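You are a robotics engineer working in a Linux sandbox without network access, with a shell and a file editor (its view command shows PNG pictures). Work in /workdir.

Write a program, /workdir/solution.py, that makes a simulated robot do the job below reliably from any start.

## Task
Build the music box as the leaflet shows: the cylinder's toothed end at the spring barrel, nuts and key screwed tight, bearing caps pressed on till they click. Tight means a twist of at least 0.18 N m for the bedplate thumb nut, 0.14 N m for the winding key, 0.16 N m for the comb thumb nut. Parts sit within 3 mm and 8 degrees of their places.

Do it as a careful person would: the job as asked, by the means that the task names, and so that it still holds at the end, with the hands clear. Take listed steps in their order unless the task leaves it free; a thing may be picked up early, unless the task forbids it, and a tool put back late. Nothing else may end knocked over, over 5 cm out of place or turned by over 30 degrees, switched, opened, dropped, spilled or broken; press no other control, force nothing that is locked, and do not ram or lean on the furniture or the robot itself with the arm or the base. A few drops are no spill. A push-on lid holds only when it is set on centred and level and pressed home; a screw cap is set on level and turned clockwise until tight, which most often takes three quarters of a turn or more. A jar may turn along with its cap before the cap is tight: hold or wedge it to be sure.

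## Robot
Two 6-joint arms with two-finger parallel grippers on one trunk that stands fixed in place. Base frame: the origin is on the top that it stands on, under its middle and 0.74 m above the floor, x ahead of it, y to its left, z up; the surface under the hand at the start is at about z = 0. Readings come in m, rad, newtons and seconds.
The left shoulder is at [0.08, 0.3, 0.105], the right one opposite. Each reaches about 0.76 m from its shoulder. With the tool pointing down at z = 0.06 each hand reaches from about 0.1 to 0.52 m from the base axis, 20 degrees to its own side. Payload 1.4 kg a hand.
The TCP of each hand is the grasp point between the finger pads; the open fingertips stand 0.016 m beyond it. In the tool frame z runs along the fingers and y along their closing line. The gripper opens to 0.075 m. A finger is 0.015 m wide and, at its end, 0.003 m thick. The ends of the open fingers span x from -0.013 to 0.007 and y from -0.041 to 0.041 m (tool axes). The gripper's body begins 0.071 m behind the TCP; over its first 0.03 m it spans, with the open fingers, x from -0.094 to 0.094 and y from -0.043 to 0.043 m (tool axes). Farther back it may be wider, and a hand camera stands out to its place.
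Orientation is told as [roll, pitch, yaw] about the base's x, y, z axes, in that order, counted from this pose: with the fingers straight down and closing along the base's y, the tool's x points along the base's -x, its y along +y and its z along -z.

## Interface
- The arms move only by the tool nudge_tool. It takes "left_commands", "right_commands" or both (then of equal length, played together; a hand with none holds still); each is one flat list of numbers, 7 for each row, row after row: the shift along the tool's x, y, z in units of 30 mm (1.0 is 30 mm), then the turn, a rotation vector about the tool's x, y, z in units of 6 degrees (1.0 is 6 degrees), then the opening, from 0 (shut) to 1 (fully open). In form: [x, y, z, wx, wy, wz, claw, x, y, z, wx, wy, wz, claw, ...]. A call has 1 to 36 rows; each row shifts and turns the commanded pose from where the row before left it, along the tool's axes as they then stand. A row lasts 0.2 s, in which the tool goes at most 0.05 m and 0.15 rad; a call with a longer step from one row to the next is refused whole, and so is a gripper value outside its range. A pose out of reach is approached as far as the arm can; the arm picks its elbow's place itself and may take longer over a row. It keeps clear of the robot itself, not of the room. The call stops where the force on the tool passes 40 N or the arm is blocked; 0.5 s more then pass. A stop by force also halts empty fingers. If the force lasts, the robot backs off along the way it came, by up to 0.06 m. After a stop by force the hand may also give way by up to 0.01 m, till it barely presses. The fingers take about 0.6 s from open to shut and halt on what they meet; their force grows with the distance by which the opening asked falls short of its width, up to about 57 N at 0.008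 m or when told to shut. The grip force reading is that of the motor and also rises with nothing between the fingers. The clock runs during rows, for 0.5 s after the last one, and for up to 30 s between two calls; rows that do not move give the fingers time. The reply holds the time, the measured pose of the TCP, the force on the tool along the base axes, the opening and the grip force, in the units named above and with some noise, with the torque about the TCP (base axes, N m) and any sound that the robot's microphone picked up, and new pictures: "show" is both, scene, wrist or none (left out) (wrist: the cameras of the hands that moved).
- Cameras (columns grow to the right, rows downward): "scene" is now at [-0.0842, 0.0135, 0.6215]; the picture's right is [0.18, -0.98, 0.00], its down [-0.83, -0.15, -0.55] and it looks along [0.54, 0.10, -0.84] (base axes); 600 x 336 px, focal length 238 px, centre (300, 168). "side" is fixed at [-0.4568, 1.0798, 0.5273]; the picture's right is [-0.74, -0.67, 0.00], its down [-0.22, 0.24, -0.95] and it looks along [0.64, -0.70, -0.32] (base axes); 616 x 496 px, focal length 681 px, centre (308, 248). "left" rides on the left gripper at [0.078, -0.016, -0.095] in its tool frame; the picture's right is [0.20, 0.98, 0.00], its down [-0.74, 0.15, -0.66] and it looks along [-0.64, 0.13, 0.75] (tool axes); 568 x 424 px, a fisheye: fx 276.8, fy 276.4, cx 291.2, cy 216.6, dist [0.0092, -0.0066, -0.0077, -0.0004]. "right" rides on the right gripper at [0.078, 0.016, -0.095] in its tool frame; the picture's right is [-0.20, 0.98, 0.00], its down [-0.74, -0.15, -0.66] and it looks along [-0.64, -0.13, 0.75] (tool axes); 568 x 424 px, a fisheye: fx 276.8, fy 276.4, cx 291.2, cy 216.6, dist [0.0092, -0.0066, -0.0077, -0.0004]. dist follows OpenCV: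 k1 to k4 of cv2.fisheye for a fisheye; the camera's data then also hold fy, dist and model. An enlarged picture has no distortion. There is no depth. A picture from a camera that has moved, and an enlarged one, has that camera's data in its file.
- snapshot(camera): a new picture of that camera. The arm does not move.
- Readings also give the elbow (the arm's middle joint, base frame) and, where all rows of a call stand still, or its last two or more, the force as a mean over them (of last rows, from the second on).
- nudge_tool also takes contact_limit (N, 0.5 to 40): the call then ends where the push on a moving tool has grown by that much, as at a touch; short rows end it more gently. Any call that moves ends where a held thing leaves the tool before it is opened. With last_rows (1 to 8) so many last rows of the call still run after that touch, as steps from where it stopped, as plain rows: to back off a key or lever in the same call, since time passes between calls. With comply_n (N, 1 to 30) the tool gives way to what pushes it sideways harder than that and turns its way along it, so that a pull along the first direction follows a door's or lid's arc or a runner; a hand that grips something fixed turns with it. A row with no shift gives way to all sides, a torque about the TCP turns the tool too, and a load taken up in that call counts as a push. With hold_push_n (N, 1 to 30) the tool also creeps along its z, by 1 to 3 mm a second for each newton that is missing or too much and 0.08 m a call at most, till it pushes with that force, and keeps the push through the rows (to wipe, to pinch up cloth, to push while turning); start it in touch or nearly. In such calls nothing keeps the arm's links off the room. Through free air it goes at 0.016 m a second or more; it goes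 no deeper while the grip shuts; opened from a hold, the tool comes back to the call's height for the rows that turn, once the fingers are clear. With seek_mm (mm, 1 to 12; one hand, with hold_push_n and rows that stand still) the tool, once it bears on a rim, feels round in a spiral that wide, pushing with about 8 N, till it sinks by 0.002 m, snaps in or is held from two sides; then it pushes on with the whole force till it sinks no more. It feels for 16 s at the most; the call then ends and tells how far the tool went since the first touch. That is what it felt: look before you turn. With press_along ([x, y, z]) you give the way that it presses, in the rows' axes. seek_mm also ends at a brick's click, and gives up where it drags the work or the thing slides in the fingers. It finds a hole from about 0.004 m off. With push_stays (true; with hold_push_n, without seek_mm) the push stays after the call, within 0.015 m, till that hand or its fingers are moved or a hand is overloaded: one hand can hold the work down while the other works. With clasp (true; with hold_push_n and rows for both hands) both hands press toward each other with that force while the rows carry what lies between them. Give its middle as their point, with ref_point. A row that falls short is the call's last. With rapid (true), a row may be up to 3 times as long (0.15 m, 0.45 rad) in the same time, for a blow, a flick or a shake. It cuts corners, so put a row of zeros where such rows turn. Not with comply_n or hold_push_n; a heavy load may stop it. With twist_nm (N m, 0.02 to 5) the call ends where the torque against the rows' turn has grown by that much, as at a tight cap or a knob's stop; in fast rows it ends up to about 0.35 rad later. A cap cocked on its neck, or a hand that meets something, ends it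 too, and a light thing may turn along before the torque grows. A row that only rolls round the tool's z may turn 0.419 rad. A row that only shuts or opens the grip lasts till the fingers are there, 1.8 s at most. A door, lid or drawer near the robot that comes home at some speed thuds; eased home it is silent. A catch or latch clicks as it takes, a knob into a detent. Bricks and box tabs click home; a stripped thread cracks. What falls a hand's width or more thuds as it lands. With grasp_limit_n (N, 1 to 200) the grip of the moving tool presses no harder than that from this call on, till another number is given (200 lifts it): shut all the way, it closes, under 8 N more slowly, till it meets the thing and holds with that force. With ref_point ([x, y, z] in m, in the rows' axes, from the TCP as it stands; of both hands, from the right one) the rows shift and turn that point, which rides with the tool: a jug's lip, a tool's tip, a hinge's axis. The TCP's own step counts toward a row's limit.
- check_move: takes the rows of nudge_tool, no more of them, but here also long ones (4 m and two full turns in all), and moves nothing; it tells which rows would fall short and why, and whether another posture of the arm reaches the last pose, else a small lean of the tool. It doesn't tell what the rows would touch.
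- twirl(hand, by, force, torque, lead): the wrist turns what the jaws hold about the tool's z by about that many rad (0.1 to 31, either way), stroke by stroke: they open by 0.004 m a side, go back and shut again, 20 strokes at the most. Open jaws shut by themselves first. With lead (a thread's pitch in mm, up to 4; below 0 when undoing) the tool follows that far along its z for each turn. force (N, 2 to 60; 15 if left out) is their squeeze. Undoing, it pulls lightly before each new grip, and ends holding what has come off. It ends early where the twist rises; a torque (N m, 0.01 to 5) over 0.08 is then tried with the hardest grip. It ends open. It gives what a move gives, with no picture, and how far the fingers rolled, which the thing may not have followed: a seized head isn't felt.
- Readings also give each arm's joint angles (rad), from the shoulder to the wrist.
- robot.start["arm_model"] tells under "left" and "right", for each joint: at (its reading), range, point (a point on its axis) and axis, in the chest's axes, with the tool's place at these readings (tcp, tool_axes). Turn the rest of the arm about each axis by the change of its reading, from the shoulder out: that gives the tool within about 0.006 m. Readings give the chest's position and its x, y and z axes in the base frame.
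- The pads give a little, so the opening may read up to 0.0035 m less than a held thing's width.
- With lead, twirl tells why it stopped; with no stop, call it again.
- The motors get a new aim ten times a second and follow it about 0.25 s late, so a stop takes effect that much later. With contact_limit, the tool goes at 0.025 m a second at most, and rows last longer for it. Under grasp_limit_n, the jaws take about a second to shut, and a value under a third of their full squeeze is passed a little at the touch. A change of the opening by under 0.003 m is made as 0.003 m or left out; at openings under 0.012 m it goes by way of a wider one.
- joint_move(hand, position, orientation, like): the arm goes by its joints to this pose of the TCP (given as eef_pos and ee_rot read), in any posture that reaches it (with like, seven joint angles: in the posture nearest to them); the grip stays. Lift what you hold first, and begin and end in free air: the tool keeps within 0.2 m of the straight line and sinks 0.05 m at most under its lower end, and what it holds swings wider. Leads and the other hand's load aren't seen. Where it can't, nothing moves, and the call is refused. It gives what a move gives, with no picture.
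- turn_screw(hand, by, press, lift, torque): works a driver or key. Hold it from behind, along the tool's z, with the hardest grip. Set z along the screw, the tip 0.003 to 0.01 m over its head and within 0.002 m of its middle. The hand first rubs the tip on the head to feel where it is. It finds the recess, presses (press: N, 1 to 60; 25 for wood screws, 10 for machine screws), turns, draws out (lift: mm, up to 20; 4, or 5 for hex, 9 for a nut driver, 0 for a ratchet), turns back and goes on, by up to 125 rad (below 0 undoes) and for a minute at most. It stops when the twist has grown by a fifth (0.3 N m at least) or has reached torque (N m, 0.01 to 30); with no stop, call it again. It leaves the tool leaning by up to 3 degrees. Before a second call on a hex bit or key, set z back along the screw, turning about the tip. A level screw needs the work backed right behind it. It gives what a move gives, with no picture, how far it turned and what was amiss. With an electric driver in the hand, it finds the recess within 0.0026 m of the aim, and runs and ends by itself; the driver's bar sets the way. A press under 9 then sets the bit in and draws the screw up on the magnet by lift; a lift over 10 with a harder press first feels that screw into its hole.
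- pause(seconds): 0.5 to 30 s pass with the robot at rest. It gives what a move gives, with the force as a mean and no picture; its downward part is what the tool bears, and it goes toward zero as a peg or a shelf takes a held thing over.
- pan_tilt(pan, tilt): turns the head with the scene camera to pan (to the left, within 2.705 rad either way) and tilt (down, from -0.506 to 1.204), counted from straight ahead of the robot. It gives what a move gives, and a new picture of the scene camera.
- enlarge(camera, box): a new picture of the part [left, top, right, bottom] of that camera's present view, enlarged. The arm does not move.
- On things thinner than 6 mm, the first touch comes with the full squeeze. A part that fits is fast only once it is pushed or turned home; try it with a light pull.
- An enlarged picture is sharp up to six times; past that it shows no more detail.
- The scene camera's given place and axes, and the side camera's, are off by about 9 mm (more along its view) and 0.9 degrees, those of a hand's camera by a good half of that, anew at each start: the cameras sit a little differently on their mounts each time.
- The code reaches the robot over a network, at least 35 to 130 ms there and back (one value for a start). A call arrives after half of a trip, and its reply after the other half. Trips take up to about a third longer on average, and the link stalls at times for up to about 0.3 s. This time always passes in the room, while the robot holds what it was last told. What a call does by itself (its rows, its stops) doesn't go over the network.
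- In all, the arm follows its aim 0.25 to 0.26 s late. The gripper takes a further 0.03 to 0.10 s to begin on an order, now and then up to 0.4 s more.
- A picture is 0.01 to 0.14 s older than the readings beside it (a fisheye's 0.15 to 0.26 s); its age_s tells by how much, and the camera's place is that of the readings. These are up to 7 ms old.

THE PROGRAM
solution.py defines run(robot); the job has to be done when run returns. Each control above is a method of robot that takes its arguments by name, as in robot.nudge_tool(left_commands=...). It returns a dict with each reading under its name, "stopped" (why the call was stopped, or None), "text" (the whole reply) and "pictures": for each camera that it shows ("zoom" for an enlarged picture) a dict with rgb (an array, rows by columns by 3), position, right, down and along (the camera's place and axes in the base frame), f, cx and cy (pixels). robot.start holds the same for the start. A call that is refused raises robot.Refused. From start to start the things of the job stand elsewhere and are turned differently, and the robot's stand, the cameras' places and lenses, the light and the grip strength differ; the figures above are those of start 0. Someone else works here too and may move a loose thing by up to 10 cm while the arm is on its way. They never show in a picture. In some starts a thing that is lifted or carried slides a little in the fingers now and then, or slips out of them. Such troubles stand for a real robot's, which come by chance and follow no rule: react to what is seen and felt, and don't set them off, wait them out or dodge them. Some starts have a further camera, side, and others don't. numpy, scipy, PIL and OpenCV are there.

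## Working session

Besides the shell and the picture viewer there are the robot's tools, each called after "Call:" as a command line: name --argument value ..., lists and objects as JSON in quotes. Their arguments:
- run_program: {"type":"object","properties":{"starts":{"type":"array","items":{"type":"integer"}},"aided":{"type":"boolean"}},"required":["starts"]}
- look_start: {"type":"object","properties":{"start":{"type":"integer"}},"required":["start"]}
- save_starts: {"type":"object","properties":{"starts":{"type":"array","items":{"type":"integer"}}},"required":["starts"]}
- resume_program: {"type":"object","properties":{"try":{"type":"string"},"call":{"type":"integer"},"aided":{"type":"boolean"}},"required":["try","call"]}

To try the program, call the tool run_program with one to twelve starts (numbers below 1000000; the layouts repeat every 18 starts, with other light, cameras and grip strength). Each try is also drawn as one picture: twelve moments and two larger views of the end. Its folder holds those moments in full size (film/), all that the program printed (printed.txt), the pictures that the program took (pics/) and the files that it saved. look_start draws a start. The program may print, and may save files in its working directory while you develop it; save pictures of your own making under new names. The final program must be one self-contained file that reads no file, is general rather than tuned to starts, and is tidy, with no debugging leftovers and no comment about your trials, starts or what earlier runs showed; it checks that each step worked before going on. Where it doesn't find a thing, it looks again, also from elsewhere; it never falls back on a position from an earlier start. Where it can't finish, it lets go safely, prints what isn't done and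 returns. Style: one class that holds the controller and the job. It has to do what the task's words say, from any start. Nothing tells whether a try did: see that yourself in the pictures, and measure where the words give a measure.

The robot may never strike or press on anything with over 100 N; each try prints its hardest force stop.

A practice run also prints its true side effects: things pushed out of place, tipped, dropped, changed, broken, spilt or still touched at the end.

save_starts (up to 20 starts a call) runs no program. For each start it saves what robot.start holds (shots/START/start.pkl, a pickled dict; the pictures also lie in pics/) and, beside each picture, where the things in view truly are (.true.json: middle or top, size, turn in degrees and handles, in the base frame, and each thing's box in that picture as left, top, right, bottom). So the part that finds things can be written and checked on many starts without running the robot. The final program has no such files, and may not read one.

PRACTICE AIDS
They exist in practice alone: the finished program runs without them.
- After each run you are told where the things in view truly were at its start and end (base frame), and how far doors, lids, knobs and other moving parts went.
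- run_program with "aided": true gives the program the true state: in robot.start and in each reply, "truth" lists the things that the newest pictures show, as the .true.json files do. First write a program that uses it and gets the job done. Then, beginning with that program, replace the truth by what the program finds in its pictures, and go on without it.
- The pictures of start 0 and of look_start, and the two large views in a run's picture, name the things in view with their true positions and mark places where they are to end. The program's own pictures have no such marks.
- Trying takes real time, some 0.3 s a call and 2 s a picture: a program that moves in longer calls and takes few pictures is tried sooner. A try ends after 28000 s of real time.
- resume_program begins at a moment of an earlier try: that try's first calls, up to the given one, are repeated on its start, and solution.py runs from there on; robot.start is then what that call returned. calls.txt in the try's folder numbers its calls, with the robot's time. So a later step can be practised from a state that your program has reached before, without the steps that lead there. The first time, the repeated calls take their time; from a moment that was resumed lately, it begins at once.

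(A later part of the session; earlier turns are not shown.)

View /workdir/dev/m1.png

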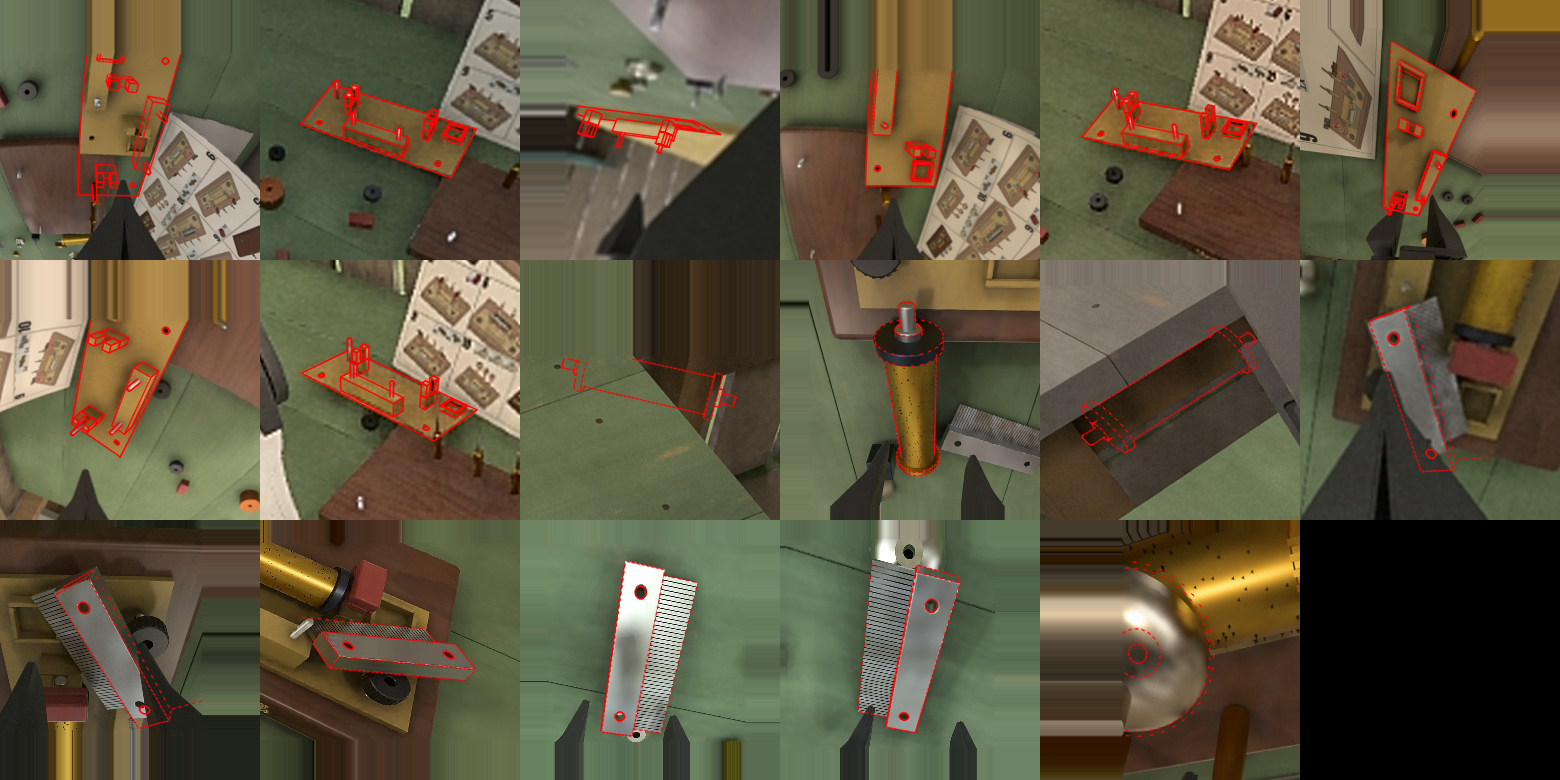

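```bash
cd /workdir; wc -l src/*.py
```

```text
    19 src/00_head.py
   166 src/10_geo.py
   145 src/20_shapes.py
   148 src/30_vision.py
   126 src/35_models.py
   243 src/40_parts.py
   297 src/50_core.py
   351 src/60_see.py
   132 src/70_plan.py
   371 src/80_act.py
    82 src/90_job.py
  2080 total
```

```bash
cd /workdir; cat src/90_job.py src/80_act.py
```

```text
    # ------------------------------------------------------------------------------------------------ the job

    def survey(self):
        """Finds the base, learns the errors of both arms by it, and looks for the parts."""
        for arm in self.arms.values():
            self.drive(arm, self.line_to(arm, shifted(self.tool(arm), 0.05 * Z - 0.04 * heading(arm.q[0]))))
        for eye in itertools.islice(self.looks(), 2):
            self.scan(eye)
        if not self.find([self.base]):
            raise Stuck('the base was not found')
        for arm in self.arms.values():
            self.calibrate(arm)
        self.find(self.things)

    def advance(self, step):
        """Makes the next move toward a step, from whatever state the last one has left. True once the step is done."""
        for arm in self.arms.values():
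            if arm.held:
                self.play(arm, [], look=True)
                if self.see_held(arm) or arm.held:
                    self.set_down(arm, step)
                else:
                    self.scan(arm)
        if step.thing and step.thing.state == 'fitted':
            return self.inspect(step) and (not step.torque or self.screw(step))
        things = [thing for thing in self.things if thing.kind == step.kind and thing.state != 'fitted']
        if not self.find(things) and all(thing.state == 'lost' for thing in things):
            if all(thing.fallen for thing in things):
                raise Stuck('the ' + step.kind + ' was not found')
            for thing in things:
                upset(thing)
            return False
        step.thing, carries = self.choose(step)
        if not carries:
            raise Stuck('no hand can bring the ' + step.kind + ' to its place')
        if not self.take(step.thing, carries[0]) or not carries[0].last:
            return False
        return self.insert(step, carries[0]) and (not step.torque or self.screw(step))

    def do(self, step):
        """Keeps at a step until it is done. When the failures mount up, the arm that had the last is calibrated afresh."""
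        allowed = len(self.failures) + 4
        for _ in range(20):
            try:
                if len(self.failures) >= allowed and not any(arm.held for arm in self.arms.values()):
                    arm, allowed = self.failures[-1][0], allowed + 6
                    for part, doubt in ARM_DOUBTS.items():
                        self.unsettle((arm.name, part), doubt / 4)
                    self.calibrate(arm)
                step.done = self.advance(step)
            except (self.robot.Refused, ValueError):
                self.synced = None
            if step.done:
                return
        raise Stuck('the ' + step.kind + ' would not go home')

    def withdraw(self):
        """Lets go of whatever is held, and takes both hands clear."""
        for arm in self.arms.values():
            if arm.held:
                self.set_down(arm, next(step for step in self.steps if step.thing is arm.held))
            self.park(arm)

    def build(self):
        try:
            self.survey()
            for step in self.steps:
                self.do(step)
        except Stuck as reason:
            print('Stopped:', reason)
        finally:
            self.withdraw()
        left = [step.kind for step in self.steps if not step.done]
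        print('Not done: ' + ', '.join(left) if left else 'The music box is built.')


class Stuck(Exception):
    """The job cannot go on."""


def run(robot):
    MusicBoxBuilder(robot).build()
    # ------------------------------------------------------------------------------------------------ handling

    def middle(self, thing):
        return apply(self.place_of(thing), thing.model.middle)

    def study(self, arm, thing):
        """Measures a loose thing in the picture that was just taken, and enlarged. If it is not as expected, it is
        looked for afresh in that picture, along with what it may have been mistaken for."""
        if thing.fallen and self.lies_otherwise(arm, thing):
            return False
        close = self.zoom(arm, self.middle(thing), max(0.00014, thing.model.radius / 260))
        if self.measure(arm, thing, close, 0.55):
            if not self.wrong_way(arm, close, thing, self.expect(arm, thing)[0]):
                return True
            M = self.place_of(thing)
            self.put(thing, M @ reversal(thing, M), 0.005, 0.05)
            return False
        for other in self.things:
            if other.state == 'loose' and (np.linalg.norm(self.middle(other) - self.middle(thing)) < 0.04
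                                           or 'bell' in other.kind and 'bell' in thing.kind and not thing.fallen):
                other.state = 'lost'
        self.scan(arm)
        return False

    def lies_otherwise(self, arm, thing):
        """Tries every way in which a thing can rest. True if it is seen to lie in another one than was thought."""
        spot, (seen, H) = self.middle(thing), self.expect(arm, thing)
        close, cover = self.zoom(arm, spot, max(0.00025, thing.model.radius / 150)), self.cover(arm, thing)
        floor = [floor for floor in self.floors([thing]) if floor.height < max(spot[2], 0.001)][-1]
        thought = self.search_fit(thing.model, close, seen, H @ self.doubt @ H.T + spread([0.001] * 3, [0.02] * 3), cover)
        self.rate(arm, close, thing, thought, cover, floor, 0)
        best = max([self.try_spot(arm, close, thing, spot, rest, floor) for rest in thing.rests], key=lambda fit: fit.merit)
        turned_by = np.linalg.norm((thought.pose @ thing.likes - best.pose)[:, :3, :3], axis=(1, 2)).min() / np.sqrt(2)
        if best.quality > GOOD_FIT and best.merit > (1.06 if turned_by > 0.3 else 1.3) * thought.merit:
            self.note_found(arm, thing, best)
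            return True
        return False

    def clear_way(self, arm):
        for other in self.arms.values():
            if other is not arm:
                self.park(other)

    def grasp(self, thing, carry):
        return slewed(self.at_rest(thing) @ carry.like @ carry.grip.pose, carry.slew)

    def take(self, thing, carry):
        """Picks a thing up. False if the plan has to be made again."""
        arm, grip = carry.arm, carry.grip
        self.clear_way(arm)
        arm.opening = min(1.0, (grip.width + CLEAR) / FULL_OPENING)
        goal = self.grasp(thing, carry)
        far = [back for back in (75, 55) if comfort(arm.name, self.joints_for(arm, self.within_reach(arm, goal @ at(z=-back)))) > 0.01]
        for back in far[:1] + [32]:
            if not (self.travel(arm, self.within_reach(arm, goal @ at(z=-back)), look=True) and self.study(arm, thing)):
                return self.failed(arm, goal)
            goal = self.grasp(thing, carry)
            if comfort(arm.name, self.joints_for(arm, goal)) < 0:
                return self.failed(arm, goal)
        self.settle(arm, self.within_reach(arm, goal @ at(z=-28)), within=(0.003, 0.003, 0.005, 0.04, 0.04, 0.04), tries=2)
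        hover = self.hover(arm, goal)
        if not (self.drive(arm, self.line_to(arm, hover), 0.5)
                and self.settle(arm, hover, 0.013 * Z, (0.0012, 0.0012, 0.002, 0.02, 0.02, 0.03), tries=3) < 4):
            self.let_go(arm, grip.width)
            return self.failed(arm, goal)
        self.dip(arm, (self.tool(arm) - goal)[2, 3])
        lift = 0.02 if self.place_of(thing)[2, 3] < 0.025 else 0.045
        before = self.tool(arm)
        self.grip(arm, 0)
        width = self.width(arm) + 0.0015
        square = abs(width - grip.width) < 0.004
        if not (square or carry.slew and width > 0.007):
            self.let_go(arm, grip.width)
            return self.failed(arm, goal)
        self.hold(arm, thing, inv(before) @ self.place_of(thing), Record(pose=carry.like @ grip.pose, width=max(width, grip.width)))
        self.drive(arm, self.line_to(arm, self.within_reach(arm, shifted(self.tool(arm), lift * Z))), 0.4, look=True, free=False)
        return self.see_held(arm) and square

    def failed(self, arm, G):
        """Remembers a pose of the tool that did not work, so that later plans avoid it."""
        self.failures.append((arm, G))
        return False

    def hold(self, arm, thing, in_hand, grip):
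        """Notes that the fingers have centred and squared a thing between them."""
        miss = gap(np.eye(4), in_hand @ grip.pose) * [1, 0, 1, 0, 1, 0]
        thing.host, thing.state, arm.held, arm.grip = arm, 'held', thing, grip
        thing.home = inv(self.mount(arm)) @ nudged(np.eye(4), miss) @ inv(grip.pose)
        self.error(thing.name)[:] = 0
        self.loosen(arm, 1.0)

    def loosen(self, arm, factor):
        """Allows for the held thing to lie differently in the fingers."""
        thing, frame = arm.held, adjoint(arm.grip.pose @ at(z=10))
        thing.home = nudged(thing.home, self.error(thing.name))
        self.believe(thing.name, frame @ spread(0.0015 * factor, 0.0004, 0.0015 * factor, 0.015, 0.025 * factor, 0.015) @ frame.T
                     + spread([0] * 5, thing.wobble))

    def see_held(self, arm, close=None):
        """Measures the held thing in the fingers. False if it does not show; if they have closed, it is lost."""
        thing = arm.held
        if self.width(arm) < 0.005:
            self.put(thing, self.place_of(thing), 0.03, 0.3)
            upset(thing)
            arm.held = None
            return False
        close = close or self.zoom(arm, self.middle(thing), max(0.00012, thing.model.radius / 260))
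        for factor in (2, 5, 1):
            if self.measure(arm, thing, close):
                return True
            self.loosen(arm, factor)
        return False

    def let_go(self, arm, width, back=0.03):
        """Opens the fingers and draws them off."""
        arm.held = None
        self.grip(arm, width + CLEAR)
        self.drive(arm, self.line_to(arm, self.within_reach(arm, self.tool(arm) @ at(z=-back / MM))), 0.5, look=True, free=False)

    def seat_pose(self, step, variant):
        return self.place_of(self.first(step.host)) @ self.seats(step, step.thing)[variant]

    def see_box(self, arm, step, close):
        """Measures what a step's part is fitted to. If none of it is as expected, the base may have been shifted."""
        hosts = [self.base] + [thing for thing in (self.bedplate, self.first('governor'))
                               if thing.state == 'fitted' and thing is not step.thing and thing.kind in ('bedplate', step.host)]
        for shift in (0.003, 0.008, None):
            if any([self.measure(arm, host, close, 0.4) for host in hosts]):
                return True
            if shift:
                self.unsettle(self.base.name, spread(shift, shift, 0, 0, 0, 6 * shift))
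        return False

    def sight(self, arm, step, variant):
        """Measures the held thing and its host in one picture."""
        close = self.zoom(arm, apply(self.seat_pose(step, variant), Z * step.depth), 0.00016)
        return self.see_box(arm, step, close) & self.see_held(arm, close)

    def offset(self, arm, seat):
        """How far the held thing is from its seat, along and about the axes of the room."""
        M = self.place_of(arm.held)
        return np.r_[M[:3, 3] - seat[:3, 3], turn_vector(M[:3, :3] @ seat[:3, :3].T)]

    def shoulder_step(self, arm, depth):
        """The turn of the shoulder that sinks the TCP by depth."""
        G, points, _ = forward(arm.name, arm.q)
        return np.eye(6)[1] * depth / ((G[:3, 3] - points[1]) @ heading(arm.q[0]))

    def hover(self, arm, goal):
        """The pose just over goal from which the shoulder alone leads there; the other joints then stay as they are."""
        return self.tool(arm, self.joints_for(arm, goal) - self.shoulder_step(arm, 0.005))

    def dip(self, arm, depth):
        self.drive(arm, [arm.q + self.shoulder_step(arm, depth)], 0.3, free=False)

    def line_up(self, arm, step, variant, beyond):
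        """Holds the part just over its seat, or beyond it as the camera looks, so that the shoulder alone will lower
        it into the mouth. False if that cannot be seen to be so."""
        size = arm.held.model.radius
        within = np.r_[0.0006, 0.0006, 0.0015, [min(0.025, 0.002 / size)] * 2, 0.0007 / size]
        if len(arm.held.likes) > 8 and arm.held.kind != 'cylinder' or step.free:
            within[5] = 0.08
        for attempt in range(5):
            if not self.sight(arm, step, variant):
                return False
            inside, seat = self.in_hand(arm), self.seat_pose(step, variant)
            aside = beyond * unit((seat - self.camera(arm))[:3, 3] * [1, 1, 0])
            goal, before = self.hover(arm, shifted(seat, aside + Z * (step.depth - 0.001)) @ inv(inside)), arm.q
            miss = self.settle(arm, goal, inside[:3, 3], within)
            if attempt and np.abs(arm.q - before).max() < 0.008 * attempt and miss < 1 + 0.3 * attempt:
                return True
            self.play(arm, [], look=True)
        return miss < 4

    def lower(self, arm, step, variant):
        """Lets the lined-up part down. True if it went as far as it should without force."""
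        seat, mouth = self.seat_pose(step, variant), max(step.depth - 0.004, step.stop + 0.002)
        self.dip(arm, self.offset(arm, seat)[2] - max(step.stop - 0.001, step.depth - 0.007))
        if self.offset(arm, seat)[2] > mouth and all(self.bear(arm, arm.held.weight + force, seat) > mouth for force in (3, 6)):
            return False
        if step.click:
            return True
        arm.push = 0
        goal = shifted(seat, self.offset(arm, seat)[:3] * [0.5, 0.5, 0] + Z * (step.stop - 0.002))
        self.drive(arm, self.line_to(arm, goal @ inv(self.in_hand(arm))), 0.25, free=False)
        return any(self.bear(arm, arm.held.weight + force, seat) < step.stop + 0.002 for force in (3, 6, 9))

    def bear(self, arm, force, seat):
        """Presses the held part down with about force, and gives its height over the seat."""
        arm.push = force
        self.drive(arm, [arm.q], 0.15, free=False)
        return self.offset(arm, seat)[2]

    def press(self, arm, seat):
        """Presses a cap harder and harder until it clicks."""
        for force in (6, 10, 14, 18, 22, 26, 30, 35):
            if self.snapped or self.bear(arm, force, seat) > 0.0035 and force > 10:
                break
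        return self.snapped

    def insert(self, step, carry):
        """Takes the held part to its seat and leaves it there. True if it is seen to sit right."""
        arm, thing, variant = carry.arm, step.thing, self.best_seat(carry.arm, step, carry.grip.width)
        if variant is None:
            return self.failed(arm, carry.goal @ carry.grip.pose)
        goal = self.seat_pose(step, variant) @ inv(self.in_hand(arm))
        if not (self.travel(arm, shifted(goal, Z * (step.depth + 0.01)), look=True) and self.mate(arm, step, variant)):
            return self.failed(arm, goal)
        self.put(thing, shifted(self.seats(step, thing)[variant], Z * step.stop), 0.001, 0.03, self.first(step.host), (0.0015, 0.02))
        step.rise = step.stop
        self.let_go(arm, carry.grip.width)
        return self.sits(arm, step)

    def mate(self, arm, step, variant):
        """Lowers the held part onto its seat, aiming a little nearer or farther if it catches."""
        for beyond in np.array([0, 0, 1.2, -1.2, 2.4, -2.4]) * MM:
            if not self.line_up(arm, step, variant, beyond):
                break
            seat, self.snapped = self.seat_pose(step, variant), False
            down = self.lower(arm, step, variant) and (not step.click or self.press(arm, seat))
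            if arm.push:
                self.bear(arm, step.thing.weight if down else 0, seat)
            arm.push = 0
            if down:
                return True
            self.drive(arm, self.line_to(arm, shifted(seat, Z * (step.depth + 0.012)) @ inv(self.in_hand(arm))), 0.3, True, False)
        return False

    def sits(self, arm, step):
        """Whether the part is on its seat in the picture that was just taken; None if it does not show."""
        thing = step.thing
        close = self.zoom(arm, self.middle(thing), max(0.00016, thing.model.radius / 260))
        self.see_box(arm, step, close)
        if not self.measure(arm, thing, close, 0.4):
            return None
        M = inv(self.place_of(thing.host)) @ self.place_of(thing)
        step.rise = M[2, 3] - step.seat[2, 3]
        swing = np.linalg.norm(M[:3, :3] - self.seats(step, thing)[:, :3, :3], axis=(1, 2)).min() / np.sqrt(2)
        askew = np.linalg.norm(M[:2, 2]) if len(self.seats(step, thing)) > 8 and thing.kind != 'cylinder' else swing
        return np.linalg.norm((M - step.seat)[:2, 3]) < 0.0025 and step.rise < step.stop + 0.002 and askew < 0.14

    def inspect(self, step):
        """Looks at a fitted part from other sides. If it does not sit right, it counts as loose or lost again."""
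        thing, home, verdicts = step.thing, step.thing.home, []
        for arm in self.look_round(self.middle(thing), (0.17, 0.22), 0.02):
            self.put(thing, home, 0.002, 0.1, thing.host, (0.005, 0.1))
            verdicts.append((self.sits(arm, step), self.place_of(thing)))
            if verdicts[-1][0]:
                return True
        seen = [place for verdict, place in verdicts if verdict is not None]
        self.put(thing, seen[-1] if seen else self.place_of(thing), 0.002, 0.05, level=(0.002, 0.05))
        upset(thing, 'loose' if seen else 'lost')
        return False

    def set_down(self, arm, step):
        """Puts the held thing on the table, where it can best be taken up again for a step."""
        thing = arm.held
        for _ in range(4):
            carries = self.plan(step, thing, self.free_places(thing))[1]
            if not carries:
                break
            goal = carries[0].goal @ carries[0].grip.pose
            there = self.travel(arm, shifted(goal, 0.014 * Z), look=True)
            if not (self.see_held(arm) or arm.held):
                return
            if there and self.settle(arm, shifted(goal, 0.008 * Z), within=(0.004, 0.004, 0.003, 0.02, 0.02, 0.06)) < 3:
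                break
            self.failed(arm, goal)
        self.land(arm)

    def land(self, arm):
        """Lowers the held thing until it rests on what is under it, and lets it go."""
        thing, world, G = arm.held, self.world(), self.tool(arm)
        while (room := self.clearances(arm, G, world).min()) > 0.0003:
            G = shifted(G, -room * Z)
        self.drive(arm, self.line_to(arm, shifted(G, -0.003 * Z)), 0.2, free=False)
        if thing.weight:
            self.bear(arm, thing.weight, G)
        arm.push = 0
        self.put(thing, resting(thing, self.place_of(thing)), 0.003, 0.08)
        self.let_go(arm, arm.grip.width)
        self.study(arm, thing)

    # ------------------------------------------------------------------------------------------------ screwing

    def turning_pose(self, thing, yaw):
        """The tool on a nut or key, leaning so that the wrist is over the thread."""
        return tool_pose(apply(self.place_of(thing), thing.grips[0].point), yaw, TURNING_LEAN) @ at(z=-13)

    def arc(self, arm, thing):
        """The longest run of yaws, clockwise, through which a hand can turn a thing."""
        toward = np.arctan2(*(self.middle(thing) - arm_foot(arm.name))[1::-1])
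        options, world = toward + np.arange(2.0, -2.01, -0.1), self.world([thing])
        poses = np.array([self.turning_pose(thing, yaw) for yaw in options])
        good = np.minimum(*[comfort(arm.name, self.joints_for(arm, shifted(poses, z * Z))) for z in (0, 0.02)]) > 0.06
        good[good] = [self.clearances(arm, G, world, thing.grips[0].width + 0.01).min() > 0.002 for G in poses[good]]
        runs = [list(run) for fine, run in itertools.groupby(range(len(good)), good.__getitem__) if fine]
        return options[max(runs, key=len, default=[])]

    def roll(self, arm, thing, yaws, pace, lift=0.0, **options):
        """Takes the tool round a thing through the yaws, first rising by lift."""
        poses = [shifted(self.turning_pose(thing, yaw), lift * Z) for yaw in yaws]
        if lift:
            self.drive(arm, self.line_to(arm, poses[0]), 0.7, free=False)
        route = self.joints_for(arm, np.array(poses))
        return self.drive(arm, route, pace, free=False, **options, **({'rapid': True} if pace > 1 else {}))

    def yaw_of(self, arm, near):
        G = self.tool(arm)
        return near + np.angle(complex(G[1, 1], -G[0, 1]) * np.exp(-1j * near))

    def twist(self, arm):
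        return self.reading[arm.name + '_torque'][2]

    def wings(self, thing, arc):
        """The yaw at which to grip next: the arc's first, or the first one in line with the wings of the key. Where
        the arc is short, that may lie a little before it; the closing fingers then turn the key the rest of the way."""
        if thing.kind != 'key':
            return arc[0]
        first = max(arc[0] + 0.15, arc[-1] + np.pi + 0.15)
        return first - (first - np.arctan2(*self.place_of(thing)[1::-1, 0])) % np.pi

    def screw(self, step):
        """Turns a nut or the key home, stroke by stroke. True once it has borne well over its torque on its seat."""
        thing, width = step.thing, step.thing.grips[0].width
        arm, arc = max([(arm, self.arc(arm, thing)) for arm in self.arms.values()], key=lambda pair: len(pair[1]))
        if len(arc) < 6:
            return False
        self.clear_way(arm)
        arm.opening, lift, yaw = (width + 0.014) / FULL_OPENING, 0.02 * (thing.kind == 'key'), None
        for stroke in range(int(70 / (0.1 * len(arc)))):
            look, start = lift or stroke % 3 == 0 or step.rise < 0.0015, min(self.wings(thing, arc), arc[0] + 0.1)
            if yaw is not None:
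                self.roll(arm, thing, np.linspace(yaw, start, 30), 3, lift, look=look)
            elif not self.travel(arm, shifted(self.turning_pose(thing, start), 0.02 * Z), look=True):
                return False
            if look:
                self.put(thing, nudged(thing.home, self.error(thing.name)), 0.0004, 0.15, thing.host, (0.002, 0.01))
                if not self.sits(arm, step):
                    return False
            before = self.wings(thing, arc)
            start = min(before, arc[0] + 0.1)
            if lift or yaw is None:
                self.settle(arm, shifted(self.turning_pose(thing, start), 0.02 * Z), within=(0.003, 0.003, 0.005, 0.05, 0.05, 0.1))
                self.drive(arm, self.line_to(arm, self.turning_pose(thing, start)), 0.7)
            self.settle(arm, self.turning_pose(thing, start), within=(0.003, 0.003, 0.002, 0.04, 0.04, 0.2), tries=3)
            self.grip(arm, 0)
            start, near = self.yaw_of(arm, start), step.rise < 0.0012
            end = start - np.pi if lift and start - np.pi > arc[-1] else arc[-1]
            free = self.roll(arm, thing, np.linspace(start, end, 30)[1:], 0.8 if near else 3, twist_nm=0.25)
            tight = near and not free and self.tighten(arm, thing, self.yaw_of(arm, arc.mean()), arc[-1], step.torque + 0.2)
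            yaw = self.yaw_of(arm, arc.mean())
            sunk = (before - yaw) / (2 * np.pi) * PITCH
            step.rise, thing.home = step.rise - sunk, nudged(thing.home, self.error(thing.name)) @ at(0, 0, -sunk / MM, yaw - before)
            self.error(thing.name)[:] = 0
            if tight:
                self.let_go(arm, width - 0.002)
                return True
            self.grip(arm, width + 0.014)
        return False

    def tighten(self, arm, thing, start, end, torque):
        """Turns on in small steps until the wrist has felt torque twice running."""
        felt = []
        for yaw in np.arange(start, end - 0.1, -0.06)[1:14]:
            self.roll(arm, thing, [yaw], 0.6)
            felt.append(self.twist(arm))
            if min(felt[-2:]) > torque and len(felt) > 1:
                self.roll(arm, thing, [self.yaw_of(arm, yaw) + 0.01], 0.6)
                return True
        return False
```

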